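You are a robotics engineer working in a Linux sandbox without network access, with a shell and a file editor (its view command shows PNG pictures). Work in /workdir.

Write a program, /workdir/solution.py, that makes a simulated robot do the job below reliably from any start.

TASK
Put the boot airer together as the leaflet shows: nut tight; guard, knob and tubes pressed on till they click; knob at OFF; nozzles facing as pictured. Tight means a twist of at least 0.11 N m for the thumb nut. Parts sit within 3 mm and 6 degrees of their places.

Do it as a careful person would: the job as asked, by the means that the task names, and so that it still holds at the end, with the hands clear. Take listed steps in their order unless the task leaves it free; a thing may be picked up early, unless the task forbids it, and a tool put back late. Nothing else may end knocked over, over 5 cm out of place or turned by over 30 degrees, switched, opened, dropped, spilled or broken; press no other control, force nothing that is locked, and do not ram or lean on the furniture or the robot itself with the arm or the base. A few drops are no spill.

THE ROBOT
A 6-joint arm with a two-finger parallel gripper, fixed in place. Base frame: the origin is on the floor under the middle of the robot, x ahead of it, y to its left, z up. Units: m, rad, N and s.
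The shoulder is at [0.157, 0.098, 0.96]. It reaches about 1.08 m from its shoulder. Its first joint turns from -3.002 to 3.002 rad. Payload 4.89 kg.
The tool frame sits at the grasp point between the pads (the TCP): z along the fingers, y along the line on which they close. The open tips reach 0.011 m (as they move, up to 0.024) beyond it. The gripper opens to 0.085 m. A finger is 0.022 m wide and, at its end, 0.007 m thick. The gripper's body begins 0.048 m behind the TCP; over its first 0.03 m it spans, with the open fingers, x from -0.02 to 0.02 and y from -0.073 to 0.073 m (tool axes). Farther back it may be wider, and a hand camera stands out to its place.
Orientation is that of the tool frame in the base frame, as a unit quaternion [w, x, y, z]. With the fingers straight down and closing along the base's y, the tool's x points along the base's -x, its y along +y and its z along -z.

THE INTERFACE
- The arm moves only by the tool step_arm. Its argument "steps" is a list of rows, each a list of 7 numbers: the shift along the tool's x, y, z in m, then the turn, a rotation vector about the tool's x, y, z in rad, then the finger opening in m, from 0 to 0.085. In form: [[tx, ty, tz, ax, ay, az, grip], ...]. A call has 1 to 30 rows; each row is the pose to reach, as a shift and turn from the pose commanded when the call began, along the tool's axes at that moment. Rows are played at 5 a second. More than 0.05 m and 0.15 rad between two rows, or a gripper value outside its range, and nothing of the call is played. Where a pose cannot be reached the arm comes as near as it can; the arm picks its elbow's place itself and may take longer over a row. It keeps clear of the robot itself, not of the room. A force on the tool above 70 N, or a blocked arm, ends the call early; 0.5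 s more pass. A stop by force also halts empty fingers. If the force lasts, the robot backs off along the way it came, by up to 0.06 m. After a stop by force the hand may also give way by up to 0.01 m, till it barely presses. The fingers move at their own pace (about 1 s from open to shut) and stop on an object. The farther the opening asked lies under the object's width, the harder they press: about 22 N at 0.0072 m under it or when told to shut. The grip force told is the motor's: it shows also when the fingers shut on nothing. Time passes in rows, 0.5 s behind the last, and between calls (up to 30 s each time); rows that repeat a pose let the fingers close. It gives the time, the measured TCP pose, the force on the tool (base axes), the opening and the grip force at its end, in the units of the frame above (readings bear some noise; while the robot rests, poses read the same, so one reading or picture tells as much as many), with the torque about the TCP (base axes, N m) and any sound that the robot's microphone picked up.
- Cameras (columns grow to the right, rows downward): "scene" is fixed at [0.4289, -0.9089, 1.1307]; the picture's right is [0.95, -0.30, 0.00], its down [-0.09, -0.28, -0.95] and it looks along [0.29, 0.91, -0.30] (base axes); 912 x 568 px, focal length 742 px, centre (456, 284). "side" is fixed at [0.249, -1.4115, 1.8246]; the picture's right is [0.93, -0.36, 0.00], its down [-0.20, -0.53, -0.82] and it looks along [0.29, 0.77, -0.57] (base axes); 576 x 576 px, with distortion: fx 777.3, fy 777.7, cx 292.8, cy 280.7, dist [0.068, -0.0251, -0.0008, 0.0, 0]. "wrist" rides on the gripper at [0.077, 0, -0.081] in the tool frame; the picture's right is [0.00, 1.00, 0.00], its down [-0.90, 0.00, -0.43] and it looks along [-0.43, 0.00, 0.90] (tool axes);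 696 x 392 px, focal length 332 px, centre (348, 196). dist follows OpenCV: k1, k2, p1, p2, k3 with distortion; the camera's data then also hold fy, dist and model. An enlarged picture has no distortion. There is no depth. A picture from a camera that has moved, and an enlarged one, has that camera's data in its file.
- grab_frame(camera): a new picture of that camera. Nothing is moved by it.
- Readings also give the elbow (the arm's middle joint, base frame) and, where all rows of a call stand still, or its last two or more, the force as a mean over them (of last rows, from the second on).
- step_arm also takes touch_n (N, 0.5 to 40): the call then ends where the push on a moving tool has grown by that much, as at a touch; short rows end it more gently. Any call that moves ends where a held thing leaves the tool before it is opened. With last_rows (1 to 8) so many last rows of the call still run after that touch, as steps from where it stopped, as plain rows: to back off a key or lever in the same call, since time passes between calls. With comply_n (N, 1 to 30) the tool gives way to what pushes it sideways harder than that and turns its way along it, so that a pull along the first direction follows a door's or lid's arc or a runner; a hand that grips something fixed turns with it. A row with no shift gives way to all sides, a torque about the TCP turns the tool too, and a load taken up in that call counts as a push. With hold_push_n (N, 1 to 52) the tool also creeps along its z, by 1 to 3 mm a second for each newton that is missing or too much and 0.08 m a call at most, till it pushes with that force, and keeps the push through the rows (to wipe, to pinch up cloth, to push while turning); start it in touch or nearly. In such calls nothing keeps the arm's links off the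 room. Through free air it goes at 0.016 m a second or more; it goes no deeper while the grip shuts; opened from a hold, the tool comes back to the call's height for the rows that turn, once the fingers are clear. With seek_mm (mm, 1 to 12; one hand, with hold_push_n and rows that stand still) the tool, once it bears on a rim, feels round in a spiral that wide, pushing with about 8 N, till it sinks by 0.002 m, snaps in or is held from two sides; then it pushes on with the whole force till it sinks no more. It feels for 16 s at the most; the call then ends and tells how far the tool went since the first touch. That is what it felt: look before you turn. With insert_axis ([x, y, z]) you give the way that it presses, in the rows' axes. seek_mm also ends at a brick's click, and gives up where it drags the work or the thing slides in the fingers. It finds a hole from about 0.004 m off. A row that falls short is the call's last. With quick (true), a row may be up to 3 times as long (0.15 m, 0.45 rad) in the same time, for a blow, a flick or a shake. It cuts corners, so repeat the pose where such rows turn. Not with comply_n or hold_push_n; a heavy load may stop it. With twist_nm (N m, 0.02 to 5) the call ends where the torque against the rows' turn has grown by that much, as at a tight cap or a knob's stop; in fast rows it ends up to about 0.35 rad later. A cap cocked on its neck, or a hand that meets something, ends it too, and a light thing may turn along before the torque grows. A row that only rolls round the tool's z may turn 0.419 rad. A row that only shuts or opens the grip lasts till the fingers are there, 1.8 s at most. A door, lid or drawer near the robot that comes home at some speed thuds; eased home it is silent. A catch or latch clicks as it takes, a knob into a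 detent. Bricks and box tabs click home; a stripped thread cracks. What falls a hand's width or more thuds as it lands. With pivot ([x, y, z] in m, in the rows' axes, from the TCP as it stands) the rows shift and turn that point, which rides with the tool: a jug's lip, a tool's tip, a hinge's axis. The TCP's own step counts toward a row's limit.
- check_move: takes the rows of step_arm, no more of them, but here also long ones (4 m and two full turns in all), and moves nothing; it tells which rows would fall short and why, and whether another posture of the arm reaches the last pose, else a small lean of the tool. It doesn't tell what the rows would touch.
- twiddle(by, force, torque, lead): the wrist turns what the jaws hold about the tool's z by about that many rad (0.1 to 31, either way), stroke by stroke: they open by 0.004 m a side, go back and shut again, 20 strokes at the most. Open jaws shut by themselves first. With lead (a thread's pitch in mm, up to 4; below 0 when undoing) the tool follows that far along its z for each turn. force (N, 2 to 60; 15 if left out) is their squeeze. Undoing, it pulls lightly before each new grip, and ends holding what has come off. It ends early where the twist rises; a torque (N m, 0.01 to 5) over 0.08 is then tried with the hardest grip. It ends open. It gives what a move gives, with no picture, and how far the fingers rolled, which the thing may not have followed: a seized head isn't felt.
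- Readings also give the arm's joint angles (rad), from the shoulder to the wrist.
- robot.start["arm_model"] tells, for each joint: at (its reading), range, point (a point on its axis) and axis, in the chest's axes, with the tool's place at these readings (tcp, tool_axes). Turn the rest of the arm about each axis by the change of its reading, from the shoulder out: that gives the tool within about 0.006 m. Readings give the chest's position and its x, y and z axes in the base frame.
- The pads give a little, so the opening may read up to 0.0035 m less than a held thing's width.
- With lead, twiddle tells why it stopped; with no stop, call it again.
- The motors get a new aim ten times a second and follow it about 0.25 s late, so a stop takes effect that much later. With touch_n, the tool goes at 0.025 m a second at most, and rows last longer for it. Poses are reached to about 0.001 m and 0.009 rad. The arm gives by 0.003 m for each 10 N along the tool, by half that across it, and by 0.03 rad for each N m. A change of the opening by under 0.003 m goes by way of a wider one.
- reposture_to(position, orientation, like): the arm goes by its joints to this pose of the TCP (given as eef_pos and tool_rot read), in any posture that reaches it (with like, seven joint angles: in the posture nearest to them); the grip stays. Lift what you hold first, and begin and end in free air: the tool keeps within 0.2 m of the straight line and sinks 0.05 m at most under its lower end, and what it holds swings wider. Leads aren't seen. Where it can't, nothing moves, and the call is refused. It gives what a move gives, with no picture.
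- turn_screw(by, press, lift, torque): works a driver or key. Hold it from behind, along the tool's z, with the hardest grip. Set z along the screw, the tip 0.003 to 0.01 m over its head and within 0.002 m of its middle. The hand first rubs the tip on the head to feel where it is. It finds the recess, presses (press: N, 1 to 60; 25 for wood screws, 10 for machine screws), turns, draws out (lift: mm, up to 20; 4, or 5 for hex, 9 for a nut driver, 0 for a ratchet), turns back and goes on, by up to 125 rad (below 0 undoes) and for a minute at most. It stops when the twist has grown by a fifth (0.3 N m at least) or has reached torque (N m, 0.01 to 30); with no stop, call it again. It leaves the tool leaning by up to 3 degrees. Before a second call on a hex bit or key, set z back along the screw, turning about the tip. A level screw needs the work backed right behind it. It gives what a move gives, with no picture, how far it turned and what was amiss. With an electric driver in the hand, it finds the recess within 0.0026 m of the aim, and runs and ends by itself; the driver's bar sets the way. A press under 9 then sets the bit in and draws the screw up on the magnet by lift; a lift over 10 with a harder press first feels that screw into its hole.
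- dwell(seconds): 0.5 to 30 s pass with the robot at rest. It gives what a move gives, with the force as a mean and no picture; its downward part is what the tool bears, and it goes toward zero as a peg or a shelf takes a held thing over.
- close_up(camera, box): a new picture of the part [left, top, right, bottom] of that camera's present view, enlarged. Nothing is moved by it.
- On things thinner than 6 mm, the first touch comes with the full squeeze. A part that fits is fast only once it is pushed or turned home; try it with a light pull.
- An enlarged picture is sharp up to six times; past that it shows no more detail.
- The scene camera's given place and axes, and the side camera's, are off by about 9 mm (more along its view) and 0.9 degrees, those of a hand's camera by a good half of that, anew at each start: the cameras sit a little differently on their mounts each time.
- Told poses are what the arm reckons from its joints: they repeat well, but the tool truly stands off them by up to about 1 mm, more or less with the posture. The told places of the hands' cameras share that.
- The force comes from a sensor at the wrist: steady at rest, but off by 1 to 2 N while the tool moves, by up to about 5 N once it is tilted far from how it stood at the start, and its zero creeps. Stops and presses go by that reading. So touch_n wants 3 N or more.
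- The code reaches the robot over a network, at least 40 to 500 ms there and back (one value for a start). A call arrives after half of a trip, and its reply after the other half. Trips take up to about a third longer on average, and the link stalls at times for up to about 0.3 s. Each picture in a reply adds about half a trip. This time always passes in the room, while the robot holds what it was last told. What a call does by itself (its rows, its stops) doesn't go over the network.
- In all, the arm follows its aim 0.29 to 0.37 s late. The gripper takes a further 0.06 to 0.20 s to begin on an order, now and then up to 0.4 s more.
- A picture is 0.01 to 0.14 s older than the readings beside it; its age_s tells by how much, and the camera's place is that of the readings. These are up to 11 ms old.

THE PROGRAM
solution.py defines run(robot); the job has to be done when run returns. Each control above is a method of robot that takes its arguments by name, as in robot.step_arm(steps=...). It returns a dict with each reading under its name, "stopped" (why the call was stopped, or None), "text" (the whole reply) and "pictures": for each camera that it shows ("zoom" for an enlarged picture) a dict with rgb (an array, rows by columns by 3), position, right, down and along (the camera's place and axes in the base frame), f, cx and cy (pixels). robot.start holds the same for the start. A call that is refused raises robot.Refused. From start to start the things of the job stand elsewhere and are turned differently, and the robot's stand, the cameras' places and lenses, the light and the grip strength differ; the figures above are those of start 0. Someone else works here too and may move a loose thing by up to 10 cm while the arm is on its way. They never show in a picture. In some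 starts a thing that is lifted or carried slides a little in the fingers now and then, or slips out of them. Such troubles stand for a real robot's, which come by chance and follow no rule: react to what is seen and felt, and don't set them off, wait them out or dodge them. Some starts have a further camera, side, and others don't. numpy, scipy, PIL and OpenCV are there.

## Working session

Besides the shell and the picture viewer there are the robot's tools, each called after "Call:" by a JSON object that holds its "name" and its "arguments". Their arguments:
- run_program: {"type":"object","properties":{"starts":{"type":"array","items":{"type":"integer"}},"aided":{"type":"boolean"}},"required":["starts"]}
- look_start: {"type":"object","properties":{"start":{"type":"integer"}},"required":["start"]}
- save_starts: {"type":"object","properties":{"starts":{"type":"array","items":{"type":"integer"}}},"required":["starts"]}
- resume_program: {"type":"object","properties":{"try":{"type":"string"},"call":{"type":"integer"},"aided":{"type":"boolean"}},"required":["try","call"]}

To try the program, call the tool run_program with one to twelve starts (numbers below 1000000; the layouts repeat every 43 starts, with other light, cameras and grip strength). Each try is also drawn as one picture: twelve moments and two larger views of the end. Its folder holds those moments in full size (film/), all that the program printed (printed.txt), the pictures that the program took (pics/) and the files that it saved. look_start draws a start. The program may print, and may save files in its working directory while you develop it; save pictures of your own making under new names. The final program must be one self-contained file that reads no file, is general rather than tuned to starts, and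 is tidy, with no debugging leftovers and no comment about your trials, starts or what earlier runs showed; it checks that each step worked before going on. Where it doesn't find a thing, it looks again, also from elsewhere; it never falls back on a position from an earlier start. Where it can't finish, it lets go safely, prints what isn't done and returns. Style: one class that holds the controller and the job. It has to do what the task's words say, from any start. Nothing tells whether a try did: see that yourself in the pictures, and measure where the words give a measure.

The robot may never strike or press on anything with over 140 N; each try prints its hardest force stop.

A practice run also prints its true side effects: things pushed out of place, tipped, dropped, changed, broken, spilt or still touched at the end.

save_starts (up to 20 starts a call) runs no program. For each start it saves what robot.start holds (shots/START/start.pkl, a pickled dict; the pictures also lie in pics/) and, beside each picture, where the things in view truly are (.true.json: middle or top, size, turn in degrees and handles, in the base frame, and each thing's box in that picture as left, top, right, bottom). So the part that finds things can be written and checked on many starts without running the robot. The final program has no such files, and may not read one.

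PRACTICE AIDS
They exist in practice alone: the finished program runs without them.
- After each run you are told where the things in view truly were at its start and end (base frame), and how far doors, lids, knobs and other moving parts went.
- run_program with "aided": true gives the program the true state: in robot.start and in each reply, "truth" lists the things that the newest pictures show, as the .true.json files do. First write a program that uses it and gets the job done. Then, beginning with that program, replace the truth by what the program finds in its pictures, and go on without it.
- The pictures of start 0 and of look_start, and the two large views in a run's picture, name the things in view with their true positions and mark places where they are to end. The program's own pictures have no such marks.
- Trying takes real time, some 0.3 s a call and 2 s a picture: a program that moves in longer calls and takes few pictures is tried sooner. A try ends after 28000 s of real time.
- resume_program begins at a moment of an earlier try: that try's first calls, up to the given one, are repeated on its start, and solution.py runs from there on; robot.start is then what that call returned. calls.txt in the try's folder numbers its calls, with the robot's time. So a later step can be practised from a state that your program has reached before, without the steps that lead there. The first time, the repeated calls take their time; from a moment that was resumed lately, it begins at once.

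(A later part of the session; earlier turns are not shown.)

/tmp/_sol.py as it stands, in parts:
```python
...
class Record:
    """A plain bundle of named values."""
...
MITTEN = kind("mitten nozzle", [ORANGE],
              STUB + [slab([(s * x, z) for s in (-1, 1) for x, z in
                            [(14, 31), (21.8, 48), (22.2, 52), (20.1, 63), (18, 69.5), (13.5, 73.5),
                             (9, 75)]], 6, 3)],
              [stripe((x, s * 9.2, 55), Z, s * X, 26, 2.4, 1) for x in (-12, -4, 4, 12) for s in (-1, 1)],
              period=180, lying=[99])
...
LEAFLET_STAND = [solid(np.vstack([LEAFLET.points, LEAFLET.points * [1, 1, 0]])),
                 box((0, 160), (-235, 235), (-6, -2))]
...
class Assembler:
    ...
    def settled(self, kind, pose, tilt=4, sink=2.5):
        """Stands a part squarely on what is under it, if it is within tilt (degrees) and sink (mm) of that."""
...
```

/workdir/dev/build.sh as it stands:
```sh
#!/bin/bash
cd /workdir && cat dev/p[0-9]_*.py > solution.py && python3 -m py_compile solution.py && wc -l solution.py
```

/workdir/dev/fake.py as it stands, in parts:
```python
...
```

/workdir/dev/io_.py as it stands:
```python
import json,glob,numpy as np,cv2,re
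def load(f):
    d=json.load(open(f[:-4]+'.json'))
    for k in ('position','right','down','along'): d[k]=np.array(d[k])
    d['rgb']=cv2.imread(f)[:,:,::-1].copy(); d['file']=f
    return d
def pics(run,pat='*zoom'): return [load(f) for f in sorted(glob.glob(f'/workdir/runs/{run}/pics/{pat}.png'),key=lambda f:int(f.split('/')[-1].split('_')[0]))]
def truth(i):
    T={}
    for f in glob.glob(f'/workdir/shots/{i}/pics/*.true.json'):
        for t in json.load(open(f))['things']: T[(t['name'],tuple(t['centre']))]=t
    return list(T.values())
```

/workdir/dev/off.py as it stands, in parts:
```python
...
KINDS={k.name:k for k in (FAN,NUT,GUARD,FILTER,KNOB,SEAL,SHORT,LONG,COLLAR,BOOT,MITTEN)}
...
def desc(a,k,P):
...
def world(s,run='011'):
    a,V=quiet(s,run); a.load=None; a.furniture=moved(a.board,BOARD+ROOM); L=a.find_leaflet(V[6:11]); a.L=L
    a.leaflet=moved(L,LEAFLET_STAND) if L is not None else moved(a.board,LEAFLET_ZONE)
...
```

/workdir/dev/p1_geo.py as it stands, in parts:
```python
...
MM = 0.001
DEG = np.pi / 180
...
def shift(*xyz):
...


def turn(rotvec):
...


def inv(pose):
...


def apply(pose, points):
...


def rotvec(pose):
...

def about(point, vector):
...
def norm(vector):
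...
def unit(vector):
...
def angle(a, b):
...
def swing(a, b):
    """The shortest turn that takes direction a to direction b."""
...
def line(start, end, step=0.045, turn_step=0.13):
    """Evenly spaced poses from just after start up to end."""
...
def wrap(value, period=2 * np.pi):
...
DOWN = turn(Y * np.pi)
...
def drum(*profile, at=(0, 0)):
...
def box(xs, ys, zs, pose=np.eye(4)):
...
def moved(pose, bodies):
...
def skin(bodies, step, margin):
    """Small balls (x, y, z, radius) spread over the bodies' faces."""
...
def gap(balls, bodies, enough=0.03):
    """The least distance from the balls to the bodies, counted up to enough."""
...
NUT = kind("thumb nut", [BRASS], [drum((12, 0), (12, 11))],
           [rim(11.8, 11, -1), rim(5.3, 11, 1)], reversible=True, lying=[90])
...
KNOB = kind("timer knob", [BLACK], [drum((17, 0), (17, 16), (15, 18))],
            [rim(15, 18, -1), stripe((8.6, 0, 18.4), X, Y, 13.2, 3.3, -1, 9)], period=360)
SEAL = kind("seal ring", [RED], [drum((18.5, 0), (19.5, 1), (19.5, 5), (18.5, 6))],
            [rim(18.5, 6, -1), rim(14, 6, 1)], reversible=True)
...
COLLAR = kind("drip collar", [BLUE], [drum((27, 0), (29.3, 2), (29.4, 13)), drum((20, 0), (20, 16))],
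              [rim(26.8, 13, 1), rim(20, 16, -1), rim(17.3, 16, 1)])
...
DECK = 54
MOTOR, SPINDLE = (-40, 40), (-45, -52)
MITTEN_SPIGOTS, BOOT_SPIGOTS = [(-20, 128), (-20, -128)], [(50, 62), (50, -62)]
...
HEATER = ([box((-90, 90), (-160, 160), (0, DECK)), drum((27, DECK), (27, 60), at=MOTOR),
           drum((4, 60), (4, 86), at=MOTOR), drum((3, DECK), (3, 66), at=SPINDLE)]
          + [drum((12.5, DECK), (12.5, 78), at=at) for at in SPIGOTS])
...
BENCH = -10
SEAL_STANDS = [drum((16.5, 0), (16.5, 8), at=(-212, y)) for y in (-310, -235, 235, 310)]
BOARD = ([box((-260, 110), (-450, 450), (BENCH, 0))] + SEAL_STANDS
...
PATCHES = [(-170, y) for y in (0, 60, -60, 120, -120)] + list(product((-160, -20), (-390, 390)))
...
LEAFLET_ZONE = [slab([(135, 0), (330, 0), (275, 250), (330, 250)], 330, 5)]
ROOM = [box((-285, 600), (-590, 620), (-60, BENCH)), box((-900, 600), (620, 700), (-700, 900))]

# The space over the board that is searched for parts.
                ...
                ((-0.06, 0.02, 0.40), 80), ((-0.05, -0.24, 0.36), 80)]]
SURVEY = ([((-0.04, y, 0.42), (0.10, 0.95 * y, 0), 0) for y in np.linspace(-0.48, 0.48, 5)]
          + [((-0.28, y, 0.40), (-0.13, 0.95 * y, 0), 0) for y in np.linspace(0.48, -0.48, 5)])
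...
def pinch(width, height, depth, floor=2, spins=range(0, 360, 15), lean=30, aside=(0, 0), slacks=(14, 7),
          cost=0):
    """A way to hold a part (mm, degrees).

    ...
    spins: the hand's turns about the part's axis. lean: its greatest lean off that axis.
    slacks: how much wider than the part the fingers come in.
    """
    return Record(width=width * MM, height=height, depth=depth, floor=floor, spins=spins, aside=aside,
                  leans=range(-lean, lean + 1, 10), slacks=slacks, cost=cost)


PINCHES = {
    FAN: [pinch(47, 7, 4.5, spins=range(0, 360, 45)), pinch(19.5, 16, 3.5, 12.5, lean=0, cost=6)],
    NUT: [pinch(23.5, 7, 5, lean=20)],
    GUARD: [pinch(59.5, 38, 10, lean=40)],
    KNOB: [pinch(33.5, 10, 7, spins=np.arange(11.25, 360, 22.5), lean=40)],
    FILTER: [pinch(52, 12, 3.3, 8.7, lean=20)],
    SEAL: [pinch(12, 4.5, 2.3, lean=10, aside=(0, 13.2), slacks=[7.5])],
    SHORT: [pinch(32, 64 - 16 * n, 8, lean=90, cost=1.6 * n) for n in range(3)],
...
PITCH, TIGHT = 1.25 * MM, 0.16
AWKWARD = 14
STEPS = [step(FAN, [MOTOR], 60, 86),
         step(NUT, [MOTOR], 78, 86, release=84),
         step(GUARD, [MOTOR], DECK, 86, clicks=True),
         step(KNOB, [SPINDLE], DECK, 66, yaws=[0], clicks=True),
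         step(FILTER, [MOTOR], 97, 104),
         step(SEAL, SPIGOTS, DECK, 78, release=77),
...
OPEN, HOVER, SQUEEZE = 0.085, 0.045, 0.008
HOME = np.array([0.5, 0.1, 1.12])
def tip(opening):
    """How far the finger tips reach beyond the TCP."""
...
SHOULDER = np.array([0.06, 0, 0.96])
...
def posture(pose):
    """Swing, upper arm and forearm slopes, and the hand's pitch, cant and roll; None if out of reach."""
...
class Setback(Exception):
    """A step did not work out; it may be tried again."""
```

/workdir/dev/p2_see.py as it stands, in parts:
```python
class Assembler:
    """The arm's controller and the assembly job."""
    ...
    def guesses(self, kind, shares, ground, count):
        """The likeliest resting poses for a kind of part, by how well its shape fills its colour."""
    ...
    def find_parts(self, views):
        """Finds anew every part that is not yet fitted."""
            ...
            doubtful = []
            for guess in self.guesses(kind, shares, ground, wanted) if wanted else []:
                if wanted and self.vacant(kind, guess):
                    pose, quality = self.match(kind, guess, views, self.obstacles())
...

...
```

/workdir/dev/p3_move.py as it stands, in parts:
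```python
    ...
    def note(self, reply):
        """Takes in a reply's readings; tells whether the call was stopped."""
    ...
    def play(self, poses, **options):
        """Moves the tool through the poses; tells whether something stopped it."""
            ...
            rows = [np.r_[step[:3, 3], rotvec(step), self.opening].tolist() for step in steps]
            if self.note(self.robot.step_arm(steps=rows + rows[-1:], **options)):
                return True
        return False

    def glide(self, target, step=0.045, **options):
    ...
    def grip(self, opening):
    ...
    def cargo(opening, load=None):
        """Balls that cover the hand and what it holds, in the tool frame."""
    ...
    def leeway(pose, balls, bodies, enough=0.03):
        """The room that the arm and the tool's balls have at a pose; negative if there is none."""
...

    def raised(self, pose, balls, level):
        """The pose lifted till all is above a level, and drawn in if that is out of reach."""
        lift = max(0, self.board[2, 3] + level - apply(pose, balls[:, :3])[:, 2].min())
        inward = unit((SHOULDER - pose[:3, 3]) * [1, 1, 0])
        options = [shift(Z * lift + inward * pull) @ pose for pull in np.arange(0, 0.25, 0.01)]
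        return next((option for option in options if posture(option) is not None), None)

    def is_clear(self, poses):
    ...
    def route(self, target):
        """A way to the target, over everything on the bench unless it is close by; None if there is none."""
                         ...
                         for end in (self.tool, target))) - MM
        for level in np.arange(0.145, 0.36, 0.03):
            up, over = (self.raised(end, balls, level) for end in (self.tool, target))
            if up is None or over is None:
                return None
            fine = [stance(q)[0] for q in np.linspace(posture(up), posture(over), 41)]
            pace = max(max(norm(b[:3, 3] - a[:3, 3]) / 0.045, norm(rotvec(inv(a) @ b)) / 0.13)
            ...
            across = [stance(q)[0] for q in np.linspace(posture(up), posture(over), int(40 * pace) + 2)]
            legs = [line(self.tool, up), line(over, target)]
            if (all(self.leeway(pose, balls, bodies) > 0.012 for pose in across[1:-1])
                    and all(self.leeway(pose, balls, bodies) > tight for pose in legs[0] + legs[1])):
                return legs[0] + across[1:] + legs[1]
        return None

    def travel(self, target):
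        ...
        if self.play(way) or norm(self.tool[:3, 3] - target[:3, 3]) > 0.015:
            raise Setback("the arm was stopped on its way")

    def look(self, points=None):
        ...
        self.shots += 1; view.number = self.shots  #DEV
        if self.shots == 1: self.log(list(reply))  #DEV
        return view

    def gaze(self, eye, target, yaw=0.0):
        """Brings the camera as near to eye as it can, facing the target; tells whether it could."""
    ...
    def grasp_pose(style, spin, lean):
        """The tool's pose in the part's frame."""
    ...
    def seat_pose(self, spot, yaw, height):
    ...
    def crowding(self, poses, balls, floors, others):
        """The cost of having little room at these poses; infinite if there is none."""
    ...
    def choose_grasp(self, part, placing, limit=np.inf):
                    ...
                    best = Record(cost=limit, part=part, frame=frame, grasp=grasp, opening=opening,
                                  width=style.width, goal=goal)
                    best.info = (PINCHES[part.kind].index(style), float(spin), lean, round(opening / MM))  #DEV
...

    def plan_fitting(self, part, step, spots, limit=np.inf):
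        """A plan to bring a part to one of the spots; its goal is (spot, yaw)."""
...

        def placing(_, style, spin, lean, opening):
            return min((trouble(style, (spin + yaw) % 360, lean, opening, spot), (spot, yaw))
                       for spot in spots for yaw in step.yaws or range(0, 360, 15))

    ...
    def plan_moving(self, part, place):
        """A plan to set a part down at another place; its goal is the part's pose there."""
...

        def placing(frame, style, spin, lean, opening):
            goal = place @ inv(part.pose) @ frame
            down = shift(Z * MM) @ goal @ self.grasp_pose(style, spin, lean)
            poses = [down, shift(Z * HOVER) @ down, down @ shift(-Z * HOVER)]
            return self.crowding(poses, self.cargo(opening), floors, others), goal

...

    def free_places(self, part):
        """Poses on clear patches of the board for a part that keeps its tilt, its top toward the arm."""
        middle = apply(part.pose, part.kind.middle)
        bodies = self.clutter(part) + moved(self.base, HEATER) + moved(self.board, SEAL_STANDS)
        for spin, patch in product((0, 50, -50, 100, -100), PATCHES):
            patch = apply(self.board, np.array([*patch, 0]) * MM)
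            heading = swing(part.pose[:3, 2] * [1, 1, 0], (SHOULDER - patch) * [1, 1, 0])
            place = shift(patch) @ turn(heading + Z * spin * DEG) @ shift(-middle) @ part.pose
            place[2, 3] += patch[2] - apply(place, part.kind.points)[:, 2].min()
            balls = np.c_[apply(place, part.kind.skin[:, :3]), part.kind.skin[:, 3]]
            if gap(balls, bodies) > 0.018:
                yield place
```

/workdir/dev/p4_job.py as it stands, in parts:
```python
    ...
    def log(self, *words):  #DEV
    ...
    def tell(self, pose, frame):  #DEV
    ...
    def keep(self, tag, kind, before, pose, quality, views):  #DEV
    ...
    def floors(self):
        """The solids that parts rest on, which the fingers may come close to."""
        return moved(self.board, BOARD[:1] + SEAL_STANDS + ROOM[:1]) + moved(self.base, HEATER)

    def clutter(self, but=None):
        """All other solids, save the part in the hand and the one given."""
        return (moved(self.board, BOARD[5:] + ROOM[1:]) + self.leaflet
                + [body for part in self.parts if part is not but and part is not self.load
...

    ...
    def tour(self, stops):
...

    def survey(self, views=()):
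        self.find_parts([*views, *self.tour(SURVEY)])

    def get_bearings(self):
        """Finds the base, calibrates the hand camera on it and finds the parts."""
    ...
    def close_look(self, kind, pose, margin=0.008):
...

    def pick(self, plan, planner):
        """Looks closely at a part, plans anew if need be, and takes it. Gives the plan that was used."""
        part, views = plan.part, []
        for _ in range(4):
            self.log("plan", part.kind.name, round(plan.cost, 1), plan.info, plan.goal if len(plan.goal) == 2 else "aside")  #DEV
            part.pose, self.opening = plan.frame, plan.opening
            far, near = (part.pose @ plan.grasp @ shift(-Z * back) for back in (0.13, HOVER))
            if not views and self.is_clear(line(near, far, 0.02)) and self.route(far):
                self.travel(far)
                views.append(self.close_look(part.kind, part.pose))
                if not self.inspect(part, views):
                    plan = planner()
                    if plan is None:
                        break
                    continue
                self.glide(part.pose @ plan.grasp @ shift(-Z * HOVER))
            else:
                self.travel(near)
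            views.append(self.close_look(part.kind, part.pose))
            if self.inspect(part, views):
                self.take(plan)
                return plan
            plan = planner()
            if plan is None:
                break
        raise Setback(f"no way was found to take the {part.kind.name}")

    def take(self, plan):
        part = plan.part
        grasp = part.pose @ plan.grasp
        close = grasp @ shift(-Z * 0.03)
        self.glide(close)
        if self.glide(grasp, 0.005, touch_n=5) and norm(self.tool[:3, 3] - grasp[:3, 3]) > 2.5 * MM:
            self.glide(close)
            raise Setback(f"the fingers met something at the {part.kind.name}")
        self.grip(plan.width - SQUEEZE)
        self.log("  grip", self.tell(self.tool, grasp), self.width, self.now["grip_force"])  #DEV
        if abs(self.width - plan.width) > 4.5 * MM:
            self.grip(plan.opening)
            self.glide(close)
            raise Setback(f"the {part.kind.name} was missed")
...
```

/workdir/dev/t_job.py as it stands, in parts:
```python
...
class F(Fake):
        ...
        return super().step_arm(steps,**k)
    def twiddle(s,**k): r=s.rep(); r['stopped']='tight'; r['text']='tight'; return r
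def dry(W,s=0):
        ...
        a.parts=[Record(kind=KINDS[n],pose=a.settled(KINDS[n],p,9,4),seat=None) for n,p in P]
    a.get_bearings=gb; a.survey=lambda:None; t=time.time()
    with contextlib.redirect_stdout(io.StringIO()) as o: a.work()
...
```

View /tmp/m.png

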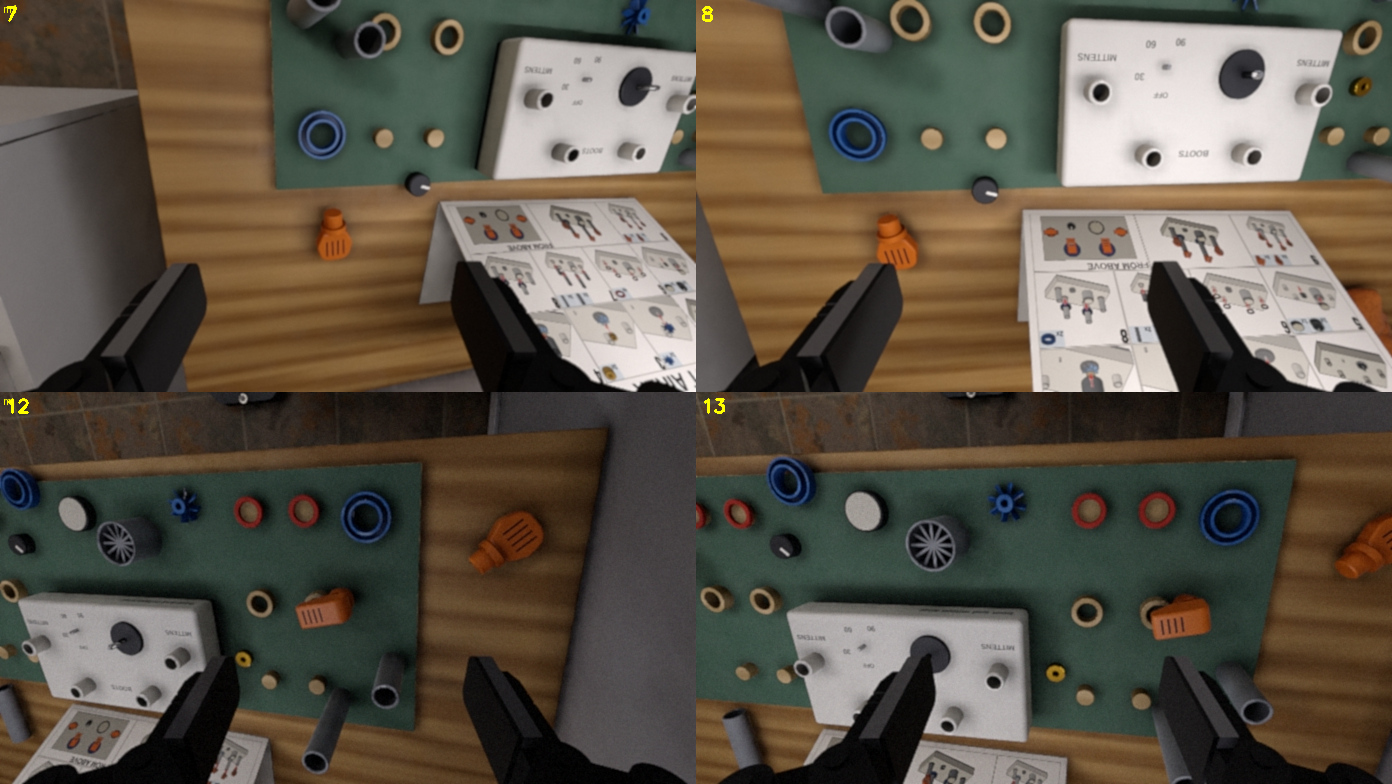

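```bash
cd /workdir; mkdir -p dev/v1 && cp dev/p?_*.py dev/v1/; python3 - <<'E'
import re
def sub(f,a,b,n=1):
    s=open(f).read(); assert s.count(a)>=1,(f,a); open(f,'w').write(s.replace(a,b) if n==0 else s.replace(a,b,n))
g='/workdir/dev/p1_geo.py'
sub(g,'(-40, 40), (-45, -52)','(-40, 40), (-46, -52)')
sub(g,'drum((16.5, 0), (16.5, 8), at=(-212, y))','drum((16, 0), (16, 8), at=(-212, y))')
sub(g,'''ROOM = [box((-285, 600), (-590, 620), (-60, BENCH)), box((-900, 600), (620, 700), (-700, 900))]
''','''BENCH_TOP = [box((-285, 600), (-590, 620), (-60, BENCH))]
WALL_AND_SHELF = [box((-900, 600), (620, 700), (-700, 900)), box((122, 600), (-600, 620), (592, 1200))]
''')
sub(g,'((-0.04, y, 0.42), (0.10, 0.95 * y, 0), 0)','((-0.08, y, 0.41), (0.09, 0.95 * y, 0), 0)')
sub(g,'''          cost=0):
    """A way''','''          cost=0, soft=False):
    """A way''')
sub(g,'''    slacks: how much wider than the part the fingers come in.
''','''    slacks: how much wider than the part the fingers come in. soft: the grip squashes the part.
''')
sub(g,'slacks=slacks, cost=cost)','slacks=slacks, cost=cost, soft=soft)')
sub(g,'SEAL: [pinch(12, 4.5, 2.3, lean=10, aside=(0, 13.2), slacks=[7.5])],','SEAL: [pinch(12, 4.3, 2.3, lean=0, aside=(0, 13.2), slacks=[7.5])]\n    + [pinch(39, 3, depth, -20, lean=90, cost=3 - depth, soft=True) for depth in (3, 1.7, 0.5)],')
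sub(g,'AWKWARD = 14','AWKWARD = 16\nSPIRAL = [apply(turn(Z * 2.4 * n), -X * np.sqrt(n) * 0.65 * MM) for n in range(18)]')

m='/workdir/dev/p3_move.py'
sub(m,'''            if self.note(self.robot.step_arm(steps=rows + rows[-1:], **options)):
''','''            if self.note(self.robot.step_arm(steps=rows + rows[-1:], **options)):
''')
sub(m,'''    def raised(self, pose, balls, level):
        """The pose lifted till all is above a level, and drawn in if that is out of reach."""
''','''    def raised(self, pose, balls, level, room):
        """The pose lifted till all is above a level, and drawn in till it is in reach and has room."""
''')
sub(m,'''        return next((option for option in options if posture(option) is not None), None)
''','''        walls = moved(self.board, WALL_AND_SHELF)
        return next((option for option in options if self.leeway(option, balls, walls, room) >= room), None)
''')
sub(m,'''        for level in np.arange(0.145, 0.36, 0.03):
            up, over = (self.raised(end, balls, level) for end in (self.tool, target))
            if up is None or over is None:
                return None
''','''        for room, level in product((0.015, 0.06), np.arange(0.145, 0.36, 0.03)):
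            up, over = (self.raised(end, balls, level, room) for end in (self.tool, target))
            if up is None or over is None:
                continue
''')
sub(m,'''            legs = [line(self.tool, up), line(over, target)]
''','''            legs = line(self.tool, up, 0.015) + line(over, target, 0.015)
''')
sub(m,'''> tight for pose in legs[0] + legs[1])):
                return legs[0] + across[1:] + legs[1]
''','''> tight for pose in legs)):
                return line(self.tool, up) + across[1:] + line(over, target)
''')
sub(m,'''            raise Setback("the arm was stopped on its way")
''','''            raise Setback(f"a move ended early ({self.now['stopped']})")
''')
sub(m,"        if self.shots == 1: self.log(list(reply))  #DEV\n","")
sub(m,'width=style.width, goal=goal)','style=style, goal=goal)')
sub(m,'''        def placing(_, style, spin, lean, opening):
            return min(''','''        def placing(frame, style, spin, lean, opening):
            if style.soft or (part.kind is SEAL and angle(frame[:3, 2], Z) > 5 * DEG):
                return np.inf, None
            return min(''')
sub(m,'''            goal = place @ inv(part.pose) @ frame
            down =''','''            if part.kind is SEAL and not style.soft:
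                return np.inf, None
            goal = place @ inv(part.pose) @ frame
            down =''')
s=open(m).read(); i=s.index('    def free_places'); s=s[:i]+'''    def free_places(self, part):
        """Poses for a part on clear patches of the board: upright, or lying with its top toward the arm."""
        middle, axis = apply(part.pose, part.kind.middle), part.pose[:3, 2]
        level = turn(swing(axis, Z) * (angle(axis, Z) < 55 * DEG))
        bodies = self.clutter(part) + moved(self.base, HEATER) + moved(self.board, SEAL_STANDS)
        for spin, patch in product((0, 50, -50, 100, -100), PATCHES):
            patch = apply(self.board, np.array([*patch, 0]) * MM)
            heading = swing(axis * [1, 1, 0], (SHOULDER - patch) * [1, 1, 0]) * (axis[2] < 0.57)
            place = shift(patch) @ turn(heading + Z * spin * DEG) @ level @ shift(-middle) @ part.pose
            place[2, 3] += patch[2] - apply(place, part.kind.points)[:, 2].min()
            balls = np.c_[apply(place, part.kind.skin[:, :3]), part.kind.skin[:, 3]]
            if gap(balls, bodies) > 0.018:
                yield place
'''; open(m,'w').write(s)

v='/workdir/dev/p2_see.py'
sub(v,'''            for guess in self.guesses(kind, shares, ground, wanted) if wanted else []:
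''','''            seats = [self.seat_pose(spot, (step.yaws or [0])[0], height) for step in STEPS if step.kind is kind
                     for spot in self.free_spots(step) for height in (step.seat, step.mouth - 3 * MM)]
            for guess in self.guesses(kind, shares, ground, wanted) + seats if wanted else []:
''')

j='/workdir/dev/p4_job.py'
sub(j,'SEAL_STANDS + ROOM[:1]','SEAL_STANDS + BENCH_TOP'); sub(j,'BOARD[5:] + ROOM[1:]','BOARD[5:] + WALL_AND_SHELF')
s=open(j).read(); i=s.index('    def pick(self'); s=s[:i]+'''    def pick(self, plan, planner):
        """Looks closely at a part, plans anew if need be, and grips it. Gives the plan that was used."""
        part, views = plan.part, []
        for _ in range(5):
            self.log("plan", part.kind.name, round(plan.cost, 1), plan.info, plan.goal if len(plan.goal) == 2 else "aside")  #DEV
            part.pose, self.opening = plan.frame, plan.opening
            near = part.pose @ plan.grasp @ shift(-Z * HOVER)
            lookouts = [] if views else [near @ shift(0, side, -0.085) for side in (0.07, -0.07, 0)]
            stop = next((far for far in lookouts if self.is_clear(line(near, far, 0.02)) and self.route(far)), near)
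            self.travel(stop)
            views.append(self.close_look(part.kind, part.pose))
            if self.inspect(part, views):
                plan.frame = part.pose
                if stop is near:
                    self.take(plan)
                    return plan
            elif (plan := planner()) is None:
                break
        raise Setback(f"no way was found to take the {part.kind.name}")

    def take(self, plan):
        part, style = plan.part, plan.style
        grasp = part.pose @ plan.grasp
        close = grasp @ shift(-Z * 0.03)
        self.glide(close)
        if self.glide(grasp, 0.005, touch_n=5) and norm(self.tool[:3, 3] - grasp[:3, 3]) > 2.5 * MM:
            self.glide(close)
            raise Setback(f"the fingers met something at the {part.kind.name}")
        self.grip(style.width - SQUEEZE)
        self.log("  grip", self.tell(self.tool, grasp), self.width, self.now["grip_force"], self.now["contact_force"])  #DEV
        if not style.soft and abs(self.width - style.width) > 4.5 * MM:
            self.grip(plan.opening)
            self.glide(close)
            raise Setback(f"the {part.kind.name} was missed")
        self.load, part.hold, part.plan, self.sounds = part, inv(plan.grasp), plan, ""

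    def holding(self):
        return bool(self.load) and (self.load.plan.style.soft or self.width > self.opening + 1.5 * MM)

    def lift(self):
        """Lifts the gripped part with a light pull; tells whether it came up."""
        above = shift(Z * 0.03) @ self.tool
        for pull in (6, 25 if self.load.kind is SEAL else 6):
            stopped = self.glide(above, 0.005, touch_n=pull)
            if not self.holding():
                raise Setback(f"the {self.load.kind.name} slipped from the fingers")
            if not stopped:
                return True
        return False

    def check_hold(self):
        """Measures how the part sits in the fingers; gives how far it has slid."""
        part = self.load
        if not self.holding():
            raise Setback(f"the {part.kind.name} slipped from the fingers")
        start = self.tool @ part.hold
        view = self.close_look(part.kind, start, 0.012)
        across, along = self.tool[:3, 1], start[:3, 2]
        axes = np.eye(4)
        axes[:3, :3] = np.c_[unit(np.cross(across, along)), across, along]
        nudges = [(way * size, 0 * Z) for way in (along, axes[:3, 0]) for size in (-7, 7)]
        nudges += [(0 * Z, across * s * 14) for s in (-1, 1)] + [(-14 * Z, 0 * Z)]
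        pose, quality = self.refit(part, start, [view], nudges, (5, 1.5, 5, 2, 6, 10), axes)
        self.log("  hold", round(quality, 2), self.tell(pose @ inv(part.hold), self.tool), self.width); self.keep("hold", part.kind, start, pose, quality, [view])  #DEV
        if quality < 0.4:
            return 0.0
        part.hold = inv(self.tool) @ pose
        return norm(pose[:3, 3] - start[:3, 3])

    def let_go(self):
        part, self.load = self.load, None
        part.pose = self.tool @ part.hold
        self.grip(part.plan.opening)
        self.glide(self.tool @ shift(-Z * HOVER), 0.02)

    def set_down(self, place):
        """Stands the held part at a pose on the bench."""
        self.travel(shift(Z * 0.03) @ place @ inv(self.load.hold))
        if not self.load.plan.style.soft:
            self.check_hold()
        self.glide(shift(-Z * 3 * MM) @ place @ inv(self.load.hold), 0.003, touch_n=4)
        self.let_go()

    def move_aside(self, part, suits):
        """Moves a part to a clear patch that suits; tells whether there was one."""
        for place in self.free_places(part):
            plan = self.plan_moving(part, place)
            if plan and suits(place):
                carry = place @ inv(part.pose)
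                plan = self.pick(plan, lambda: self.plan_moving(part, carry @ part.pose))
                if not self.lift():
                    raise Setback(f"the {part.kind.name} is stuck")
                self.set_down(plan.goal)
                return True
        return False

    def make_reachable(self, part, step, spots):
        """Lays an awkward part where it can be taken well, or else moves a neighbour away."""
        def suits(place):
            before, part.pose = part.pose, place
            plan = self.plan_fitting(part, step, spots, AWKWARD - 1)
            part.pose = before
            return plan is not None

        if self.move_aside(part, suits):
            return True
        middle = apply(part.pose, part.kind.middle)
        neighbours = sorted((other for other in self.parts if other is not part and not other.seat),
                            key=lambda other: norm(other.pose[:3, 3] - middle) - other.kind.height)
        return any(self.move_aside(other, lambda place: norm(place[:3, 3] - middle) > 0.13)
                   for other in neighbours[:2] if norm(other.pose[:3, 3] - middle) < 0.13)

    # ---------------------------------------------------------------- fitting parts

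    def height(self):
        """How high the held part's underside is over the board."""
        return (inv(self.base) @ self.tool @ self.load.hold)[2, 3]

    def lower(self, height, force, pace=0.003):
        """Lowers the held part straight down to a height or till it pushes with the force."""
        stopped = self.glide(shift(self.base[:3, 2] * (height - self.height())) @ self.tool, pace, touch_n=force)
        self.log("  lower", force, stopped, self.tell(self.tool @ self.load.hold, self.base), self.width)  #DEV

    def insert(self, step, spot, yaw):
        """Brings the held part over its mate and feels it in, down to where it is let go."""
        def over(offset, height):
            return shift(offset) @ self.seat_pose(spot, yaw, height) @ inv(self.load.hold)

        self.travel(over(0 * Z, step.hover))
        depth = step.release - (0 if step.kind is COLLAR else 4 * MM)
        for offset in SPIRAL:
            if self.check_hold() > 3 * MM:
                self.glide(over(offset, step.hover))
                self.check_hold()
            if posture(over(offset, step.release)) is None:
                break
            self.glide(over(offset, step.mouth + 4 * MM))
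            self.glide(over(offset, step.mouth + 4 * MM))
            self.lower(depth, 5)
            if "snap" in self.sounds or self.height() < step.release + 3 * MM:
                return
            if self.height() < step.mouth - 6 * MM:
                self.lower(depth, 12)
                return
            self.glide(over(offset, step.hover))
        raise Setback(f"the {step.kind.name} would not go on")

    def press_home(self):
        """Presses the held part on till it clicks; without a click, a light pull has to show it fast."""
        for force in (10, 18, 26, 35):
            if "snap" in self.sounds:
                return
            self.lower(self.height() - 0.004 - force * 0.0003, force, 0.002)
        if "snap" not in self.sounds and self.lift():
            raise Setback(f"the {self.load.kind.name} did not click")

    def start_nut(self):
        """Starts the held nut on its thread."""
        axis = self.seat_pose(MOTOR, 0, 0)[:3, 3]
        stroke = [shift(-Z * PITCH * spin / 2 / np.pi) @ about(axis, -Z * spin) @ self.tool
                  for spin in np.arange(1, 20) * 0.135]
        self.play(list(takewhile(lambda pose: posture(pose) is not None, stroke)))

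    def tighten(self, nut):
        """Runs the nut down its thread till the twist reaches the torque."""
        height = np.clip((inv(self.base) @ nut.pose)[2, 3], 0.078, 0.086)
        grasp = self.seat_pose(MOTOR, 0, height) @ self.grasp_pose(PINCHES[NUT][0], 0, 0)
        self.opening = 0.036
        self.travel(grasp @ shift(-Z * HOVER))
        self.glide(grasp, 0.02)
        for _ in range(6):
            self.note(self.robot.twiddle(by=31, force=15, torque=TIGHT, lead=PITCH / MM))
            self.log("  twiddled", self.tell(self.tool, self.base), self.now["stopped"], self.now.get("fingers rolled"))  #DEV
            if tight := "torque asked" in str(self.now["stopped"]):
                break
        self.glide(self.tool @ shift(-Z * HOVER))
        if not tight:
            raise Setback("the thumb nut did not come tight")

    def push_down(self, seal, spot):
        """Presses a hanging seal level with its spigot's top, then strokes it down to the deck."""
        def pose(spin, height):
            return self.seat_pose(spot, spin, height + tip(0.024)) @ DOWN

        def cost(spin):
            return (self.crowding([pose(spin, 0.064), pose(spin, 0.1)], self.cargo(0.03), self.floors(),
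                                  self.clutter(seal))
                    + 30 * abs(pose(spin, 0)[:3, 0] @ seal.pose[:3, 2]) + abs(spin) / 90)

        spin = min(range(-150, 151, 15), key=cost)
        self.opening = 0.019
        self.travel(pose(spin, 0.1))
        for opening, depth in ((0.019, 0.076), (0.0275, 0.061)):
            self.grip(opening)
            self.glide(pose(spin, depth), 0.003, touch_n=6)
            self.log("  pushed", self.tell(self.tool, pose(spin, 0)))  #DEV
            self.glide(pose(spin, 0.092))
        self.glide(pose(spin, 0.12))

    def is_seated(self, part, step, spot):
        """Looks at a part on a spot, in doubt also from the sides; tells whether it sits right."""
        kind, views = part.kind, []
        yaw = rotvec(inv(self.base) @ part.pose)[2] / DEG
        yaw = min(step.yaws or [yaw], key=lambda right: abs(wrap(right - yaw, 360)))
        seat = self.seat_pose(spot, yaw, step.seat)
        middle = apply(seat, kind.middle)
        nudges = [((part.pose - seat)[:3, 3] / MM, rotvec(part.pose @ inv(seat)) / DEG)]
        nudges += [(Z * up, 0 * Z) for up in (6, 12, 18, 24)]
        for side in (0, 1, -1):
            if side:
                self.opening = OPEN
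                self.gaze(middle + (-0.09, 0.06 * side, 0.21), middle)
            views.append(self.close_look(kind, seat, 0.016))
            pose, quality = self.refit(part, seat, views, nudges, (1 + 4 * abs(side),) * 2 + (8, 4, 4, 20))
            self.log("  seated", round(quality, 2), self.tell(pose, seat)); self.keep("seated", kind, seat, pose, quality, views)  #DEV
            error = inv(seat) @ pose
            if (quality > 0.55 and norm(error[:2, 3]) < 2.5 * MM and -4 * MM < error[2, 3] < 2.2 * MM
                    and angle(error[:3, 2], Z) < 4.5 * DEG
                    and (not step.yaws or abs(rotvec(error)[2]) < 3.5 * DEG)):
                part.pose = seat
                return True
        if quality < 0.55:
            raise Setback(f"the {kind.name} is not on its seat")
        part.pose = pose
        return False

    def spot_under(self, part, step):
        """The free spot that a part is on, if any."""
        where = apply(inv(self.base) @ part.pose, part.kind.middle)[:2] / MM
        return next((spot for spot in self.free_spots(step) if norm(where - spot) < 7), None)

    def confirm(self, part, step):
        """Counts a part on a spot as fitted if it sits right; a seal is helped down if need be."""
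        for remedies_left in (2, 1, 0):
            spot = self.spot_under(part, step)
            if spot and self.is_seated(part, step, spot):
                part.seat = spot
                return True
            if not (remedies_left and part.kind is SEAL and self.spot_under(part, step)):
                return False
            self.push_down(part, spot)

    def fit_next(self, step):
        """Fits one more part of a step, the most awkward first, or makes it easier to take."""
        spots = self.free_spots(step)
        parts = [part for part in self.parts if part.kind is step.kind and not part.seat]
        if not parts:
            raise Setback(f"a {step.kind.name} was not found")
        astray = [part for part in parts if (inv(self.base) @ part.pose)[2, 3] > 0.045]
        if astray and not step.clicks and step.kind is not NUT and self.confirm(astray[0], step):
            return
        parts = astray or parts
        plans = [plan for plan in (self.plan_fitting(part, step, spots, AWKWARD) for part in parts) if plan]
        if not plans and self.make_reachable(parts[0], step, spots):
            return
        plan = max(plans, key=lambda plan: plan.cost) if plans else self.plan_fitting(parts[0], step, spots)
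        if plan is None:
            raise Setback(f"the {step.kind.name} cannot be taken")
        part = plan.part
        spot, yaw = self.pick(plan, lambda: self.plan_fitting(part, step, spots)).goal
        if self.lift():
            self.insert(step, spot, yaw)
            if step.clicks:
                self.press_home()
            if part.kind is NUT:
                self.start_nut()
        elif not self.spot_under(part, step):
            raise Setback(f"the {step.kind.name} is stuck")
        elif part.kind is KNOB:
            self.glide(self.seat_pose(spot, yaw, self.height()) @ inv(part.hold), twist_nm=0.1)
        self.let_go()
        if part.kind is NUT:
            self.tighten(part)
        self.confirm(part, step)

    def recover(self):
        """Frees the hand after a setback: what it holds goes back to where it came from."""
        if self.load:
            self.grip(self.opening)
        if not self.holding():
            self.load = None
        elif self.lift():
            self.set_down(self.load.pose)
        else:
            self.let_go()

    def free_spots(self, step):
        taken = [part.seat for part in self.parts if part.kind is step.kind]
        return [spot for spot in step.spots if spot not in taken]

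    def do_step(self, step):
        self.doubt, fresh = 0, True
        for _ in range(3 * len(step.spots) + 6):
            try:
                if not fresh:
                    self.recover()
                    self.find_parts(self.tour(SURVEY))
                self.fit_next(step)
                fresh = True
            except (Setback, self.robot.Refused) as setback:
                print(f"Trying again: {setback}.")
                self.log("SETBACK", setback)  #DEV
                self.doubt, fresh = self.doubt + 1, False
                if self.now["clock"] > 1700: break  #DEV
            if not self.free_spots(step):
                return
        raise Setback(f"the {step.kind.name} could not be fitted")

    def withdraw(self):
        """Leaves the hand empty and clear of everything."""
        for _ in range(3):
            try:
                self.recover()
                self.travel(shift(HOME) @ DOWN)
                return
            except (Setback, self.robot.Refused) as setback:
                print(f"While withdrawing: {setback}.")

    def work(self):
        try:
            self.get_bearings()
            import os  #DEV
            if os.path.exists("/workdir/dev/hook.py"): exec(open("/workdir/dev/hook.py").read(), globals()); hook(self)  #DEV
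            for step in STEPS:
                self.do_step(step)
        except (Setback, self.robot.Refused) as setback:
            print(f"Stopped: {setback}.")
        if self.base is not None:
            self.withdraw()
        missing = [f"{len(self.free_spots(step))} {step.kind.name}" for step in STEPS if self.free_spots(step)]
        print("Not fitted: " + ", ".join(missing) + "." if missing else "The boot airer is assembled.")


def run(robot):
    Assembler(robot).work()
'''
s=s.replace('''    def survey(self, views=()):
        self.find_parts([*views, *self.tour(SURVEY)])

''','')
open(j,'w').write(s)
E
grep -n "def route" -A4 dev/p3_move.py
```

```text
63:    def route(self, target):
64-        """A way to the target, over everything on the bench unless it is close by; None if there is none."""
65-        if len(line(self.tool, target)) < 4 and self.is_clear(line(self.tool, target, 0.01)):
66-            return line(self.tool, target)
67-        balls = self.cargo(max(self.width, self.opening), self.load)
```

```bash
cd /workdir; export OMP_NUM_THREADS=1; cat > dev/ed.py <<'E'
F={'g':'p1_geo','v':'p2_see','m':'p3_move','j':'p4_job'}
def sub(f,a,b):
    f=f'/workdir/dev/{F[f]}.py'; s=open(f).read(); assert s.count(a)==1,(f,s.count(a),a); open(f,'w').write(s.replace(a,b))
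E
python3 - <<'E'
exec(open('/workdir/dev/ed.py').read())
sub('j','''        elif self.lift():
            self.set_down(self.load.pose)''','''        elif self.height() > 0.09 or self.lift():
            self.set_down(self.load.pose)''')
E
sed -i "s/r\['stopped'\]='tight'/r['stopped']='torque asked'/; s/a.survey=lambda:None/a.find_parts=lambda v:None/" dev/t_job.py; sed -i 's/a.furniture=moved(a.board,BOARD+ROOM); //' dev/off.py; bash dev/build.sh; (python3 dev/t_job.py 0 > /tmp/j0.txt 2>&1 & python3 dev/t_job.py 1 > /tmp/j1.txt 2>&1; wait); cut -c1-900 /tmp/j0.txt /tmp/j1.txt
```

```text
1490 solution.py
0 16s sim 519 ['long tube 8.2 (0, 0.0, 80, 46) ((50, -62), 255)', 'long tube 8.2 (0, 0.0, 80, 46) ((50, -62), 255)', 'mitten nozzle 5.5 (1, 270.0, -10, 64) ((-20, -128), 90)', 'mitten nozzle 5.5 (1, 270.0, -10, 64) ((-20, -128), 90)', 'boot nozzle 12.2 (3, -90.0, -90, 75) aside', 'boot nozzle 12.2 (3, -90.0, -90, 75) aside', 'boot nozzle 14.0 (3, -90.0, -50, 75) ((50, 62), 0)', 'boot nozzle 14.0 (3, -90.0, -50, 75) ((50, 62), 0)'] The boot airer is assembled.
2 13s sim 510 ['mitten nozzle 11.7 (1, 270.0, -90, 64) aside', 'mitten nozzle 11.7 (1, 270.0, -90, 64) aside', 'mitten nozzle 13.5 (1, 270.0, -70, 64) ((-20, 128), 90)', 'mitten nozzle 13.5 (1, 270.0, -70, 64) ((-20, 128), 90)'] The boot airer is assembled.
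4 12s sim 489 ['long tube 7.4 (0, 0.0, 60, 46) ((50, 62), 300)', 'long tube 7.4 (0, 0.0, 60, 46) ((50, 62), 300)'] The boot airer is assembled.
7 11s sim 475 ['short tube 12.8 (2, 0.0, 70, 46) ((-20, -128), 240)', 'short tube 12.8 (2, 0.0, 70, 46) ((-20, -128), 240)'] The boot airer is assembled.
13 9s sim 484 [] The boot airer is assembled.
18 31s sim 657 ['long tube 7.0 (0, 0.0, 60, 46) ((50, -62), 300)', 'long tube 7.0 (0, 0.0, 60, 46) ((50, -62), 300)', 'the mitten nozzle cannot be taken', 'the mitten nozzle cannot be taken', 'the mitten nozzle cannot be taken', 'the mitten nozzle cannot be taken', 'the mitten nozzle cannot be taken', 'the mitten nozzle cannot be taken', 'the mitten nozzle cannot be taken', 'the mitten nozzle cannot be taken', 'the mitten nozzle cannot be taken', 'the mitten nozzle cannot be taken', 'the mitten nozzle cannot be taken'] not be fitted.
Not fitted: 1 mitten nozzle, 2 boot nozzle.
1 11s sim 479 ['short tube 6.8 (0, 0.0, 70, 46) ((-20, 128), 30)', 'short tube 6.8 (0, 0.0, 70, 46) ((-20, 128), 30)', 'mitten nozzle 5.5 (1, 270.0, 10, 64) ((-20, -128), 90)', 'mitten nozzle 5.5 (1, 270.0, 10, 64) ((-20, -128), 90)'] The boot airer is assembled.
3 8s sim 473 [] The boot airer is assembled.
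6 20s sim 651 ['the mitten nozzle cannot be taken', 'the mitten nozzle cannot be taken', 'the mitten nozzle cannot be taken', 'the mitten nozzle cannot be taken', 'the mitten nozzle cannot be taken', 'the mitten nozzle cannot be taken', 'the mitten nozzle cannot be taken', 'the mitten nozzle cannot be taken', 'the mitten nozzle cannot be taken', 'the mitten nozzle cannot be taken', 'the mitten nozzle cannot be taken'] not be fitted.
Not fitted: 1 mitten nozzle, 2 boot nozzle.
12 11s sim 474 ['short tube 7.2 (0, 0.0, 50, 46) ((-20, 128), 315)', 'short tube 7.2 (0, 0.0, 50, 46) ((-20, 128), 315)'] The boot airer is assembled.
17 9s sim 477 ['long tube 7.2 (0, 0.0, 70, 46) ((50, -62), 300)', 'long tube 7.2 (0, 0.0, 70, 46) ((50, -62), 300)'] The boot airer is assembled.
19 8s sim 481 [] The boot airer is assembled.
```

```bash
cd /workdir; export OMP_NUM_THREADS=1; cat > /tmp/a.py <<'E'
exec(open('/workdir/dev/t_job.py').read().split("if __name__")[0]); os.chdir('/tmp')
for s in (6,18):
    a=Assembler(F(s)); a.base,L,P=pickle.load(open(f'/tmp/w{s}.pkl','rb')); a.board=a.base; a.leaflet=moved(L,LEAFLET_STAND)
    a.parts=[Record(kind=KINDS[n],pose=a.settled(KINDS[n],p,9,4),seat=None) for n,p in P if 'nozzle' in n]
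    for st in STEPS[:-2]:
        a.parts+=[Record(kind=st.kind,pose=a.seat_pose(sp,0,st.seat),seat=sp) for sp in st.spots]
    part=[p for p in a.parts if p.kind is MITTEN and p.pose[2,2]<.5][0]; st=STEPS[-2]
    print(s,a.base[:3,3],desc(a,MITTEN,part.pose),part.pose[:3,2])
    for place in list(a.free_places(part))[::2]:
        pm=a.plan_moving(part,place); b=part.pose; part.pose=place; pf=[a.plan_fitting(part,st,[sp]) for sp in st.spots]; part.pose=b
        print(desc(a,MITTEN,place),place[:3,2],pm and (round(pm.cost,1),pm.info),[p and (round(p.cost,1),p.info) for p in pf])
E
python3 /tmp/a.py
```

```text
6 [0.7244 0.1834 0.7493] [ 177.9 -371.3    5.1] tilt 99.3 yaw 95.4 [ 0.9827  0.0902 -0.1618]
[-170.   -0.   15.] tilt 99.3 yaw -69.5 [-0.9252 -0.3433 -0.1618] None [(np.float64(13.5), (1, 270.0, -60, 64)), (np.float64(13.5), (1, 270.0, -60, 64))]
[-170.  -60.   15.] tilt 99.3 yaw -75.9 [-0.9574 -0.2391 -0.1618] None [None, None]
[-160. -390.   15.] tilt 99.3 yaw -112.1 [-0.9132  0.3739 -0.1618] None [(np.float64(13.5), (1, 270.0, -60, 64)), (np.float64(13.5), (1, 270.0, -60, 64))]
[ -20. -390.   15.] tilt 99.3 yaw -107.7 [-0.9397  0.3012 -0.1618] None [(np.float64(14.0), (1, 270.0, -80, 64)), (np.float64(14.0), (1, 270.0, -80, 64))]
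[-170.   60.   15.] tilt 99.4 yaw -13.7 [-0.2351 -0.9584 -0.1618] None [(np.float64(13.2), (1, 270.0, -60, 64)), (np.float64(13.2), (1, 270.0, -60, 64))]
[-170.  120.   15.] tilt 99.4 yaw -8.3 [-0.1452 -0.9761 -0.1618] None [(np.float64(13.2), (1, 270.0, -60, 64)), (np.float64(13.2), (1, 270.0, -60, 64))]
[-160.  390.   15.] tilt 99.4 yaw 8.8 [ 0.1486 -0.9756 -0.1618] None [(np.float64(13.1), (1, 270.0, -60, 64)), (np.float64(13.1), (1, 270.0, -60, 64))]
[-170.   -0.   15.] tilt 99.3 yaw -119.5 [-0.8577  0.488  -0.1618] None [(np.float64(13.5), (1, 270.0, -60, 64)), (np.float64(13.5), (1, 270.0, -60, 64))]
[-170.  -60.   15.] tilt 99.3 yaw -125.9 [-0.7986  0.5797 -0.1618] None [(np.float64(13.4), (1, 270.0, -60, 64)), (np.float64(13.4), (1, 270.0, -60, 64))]
[-160. -390.   15.] tilt 99.2 yaw -162.1 [-0.3005  0.9399 -0.1618] None [(np.float64(13.2), (1, 270.0, -60, 64)), (np.float64(13.2), (1, 270.0, -60, 64))]
[ -20. -390.   15.] tilt 99.2 yaw -157.7 [-0.3733  0.9135 -0.1618] None [(np.float64(13.3), (1, 270.0, -60, 64)), (np.float64(13.3), (1, 270.0, -60, 64))]
[-170.   60.   15.] tilt 99.4 yaw 36.3 [ 0.5831 -0.7962 -0.1618] None [(np.float64(13.4), (1, 270.0, -80, 64)), (np.float64(13.4), (1, 270.0, -80, 64))]
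[-170.  120.   15.] tilt 99.4 yaw 41.7 [ 0.6544 -0.7386 -0.1618] None [(np.float64(13.4), (1, 270.0, -80, 64)), (np.float64(13.4), (1, 270.0, -80, 64))]
[-160.  390.   15.] tilt 99.4 yaw 58.8 [ 0.8428 -0.5132 -0.1618] None [(np.float64(15.8), (1, 270.0, -80, 64)), (np.float64(15.8), (1, 270.0, -80, 64))]
[-170.   -0.   15.] tilt 99.2 yaw -169.5 [-0.1774  0.9707 -0.1618] None [(np.float64(13.2), (1, 270.0, -60, 64)), (np.float64(13.2), (1, 270.0, -60, 64))]
[-170.  -60.   15.] tilt 99.2 yaw -175.9 [-0.0692  0.9844 -0.1618] None [(np.float64(13.2), (1, 270.0, -60, 64)), (np.float64(13.2), (1, 270.0, -60, 64))]
[-160. -390.   15.] tilt 99.3 yaw 147.9 [ 0.5268  0.8344 -0.1618] None [(np.float64(13.0), (1, 270.0, -60, 64)), (np.float64(13.0), (1, 270.0, -60, 64))]
[ -20. -390.   15.] tilt 99.3 yaw 152.3 [ 0.4598  0.8731 -0.1618] None [(np.float64(13.0), (1, 270.0, -60, 64)), (np.float64(13.0), (1, 270.0, -60, 64))]
18 [0.7243 0.1362 0.7501] [-171.1  542.8    6.9] tilt 98.3 yaw -139.8 [-0.637   0.757  -0.1454]
[-170.    -0.    15.2] tilt 98.3 yaw -74.5 [-0.954  -0.2622 -0.1454] None [(np.float64(13.5), (1, 270.0, -60, 64)), (np.float64(13.5), (1, 270.0, -60, 64))]
[-170.   -60.    15.2] tilt 98.3 yaw -81.2 [-0.9779 -0.1501 -0.1454] None [(np.float64(13.5), (1, 270.0, -60, 64)), (np.float64(13.5), (1, 270.0, -60, 64))]
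[-170.  -120.    15.2] tilt 98.3 yaw -88.1 [-0.9889 -0.0317 -0.1454] None [(np.float64(13.6), (1, 270.0, -60, 64)), (np.float64(13.6), (1, 270.0, -60, 64))]
[ -20.  -390.    15.2] tilt 98.3 yaw -111.4 [-0.9206  0.3623 -0.1454] None [None, None]
[-170.    -0.    15.2] tilt 98.3 yaw -24.5 [-0.4123 -0.8994 -0.1454] None [(np.float64(13.2), (1, 270.0, -60, 64)), (np.float64(13.2), (1, 270.0, -60, 64))]
[-170.   -60.    15.2] tilt 98.3 yaw -31.2 [-0.5136 -0.8456 -0.1454] None [(np.float64(13.3), (1, 270.0, -60, 64)), (np.float64(13.3), (1, 270.0, -60, 64))]
[-170.  -120.    15.2] tilt 98.3 yaw -38.1 [-0.6113 -0.7779 -0.1454] None [(np.float64(13.3), (1, 270.0, -60, 64)), (np.float64(13.3), (1, 270.0, -60, 64))]
[ -20.  -390.    15.2] tilt 98.3 yaw -61.4 [-0.8693 -0.4723 -0.1454] None [(np.float64(13.4), (1, 270.0, -60, 64)), (np.float64(13.4), (1, 270.0, -60, 64))]
[-170.    -0.    15.2] tilt 98.3 yaw -124.5 [-0.8141  0.5622 -0.1454] None [(np.float64(13.4), (1, 270.0, -60, 64)), (np.float64(13.4), (1, 270.0, -60, 64))]
[-170.   -60.    15.2] tilt 98.3 yaw -131.2 [-0.7436  0.6527 -0.1454] None [(np.float64(13.4), (1, 270.0, -60, 64)), (np.float64(13.4), (1, 270.0, -60, 64))]
[-170.  -120.    15.2] tilt 98.3 yaw -138.1 [-0.6599  0.7371 -0.1454] None [(np.float64(13.3), (1, 270.0, -60, 64)), (np.float64(13.3), (1, 270.0, -60, 64))]
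[-20.  390.   15.2] tilt 98.3 yaw -100.6 [-0.9721  0.1843 -0.1454] None [(np.float64(14.7), (1, 270.0, -80, 64)), (np.float64(14.7), (1, 270.0, -80, 64))]
[-170.    60.    15.2] tilt 98.4 yaw 31.7 [ 0.5187 -0.8425 -0.1454] None [(np.float64(15.4), (1, 270.0, -80, 58)), (np.float64(15.4), (1, 270.0, -80, 58))]
[-170.   120.    15.2] tilt 98.4 yaw 37.5 [ 0.6006 -0.7862 -0.1454] None [(np.float64(13.4), (1, 270.0, -80, 64)), (np.float64(13.4), (1, 270.0, -80, 64))]
[ -20.  -390.    15.2] tilt 98.4 yaw -11.4 [-0.197  -0.9696 -0.1454] None [(np.float64(13.2), (1, 270.0, -60, 64)), (np.float64(13.2), (1, 270.0, -60, 64))]
[-170.    -0.    15.2] tilt 98.3 yaw -174.5 [-0.0926  0.985  -0.1454] None [(np.float64(13.1), (1, 270.0, -60, 64)), (np.float64(13.1), (1, 270.0, -60, 64))]
[-170.   -60.    15.2] tilt 98.3 yaw 178.8 [ 0.022   0.9891 -0.1454] None [(np.float64(13.1), (1, 270.0, -60, 64)), (np.float64(13.1), (1, 270.0, -60, 64))]
[-170.  -120.    15.2] tilt 98.4 yaw 171.9 [ 0.1405  0.9793 -0.1454] None [(np.float64(13.1), (1, 270.0, -60, 64)), (np.float64(13.1), (1, 270.0, -60, 64))]
[-20.  390.   15.2] tilt 98.3 yaw -150.6 [-0.4837  0.8631 -0.1454] None [(np.float64(15.3), (1, 270.0, -70, 64)), (np.float64(15.3), (1, 270.0, -70, 64))]
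```

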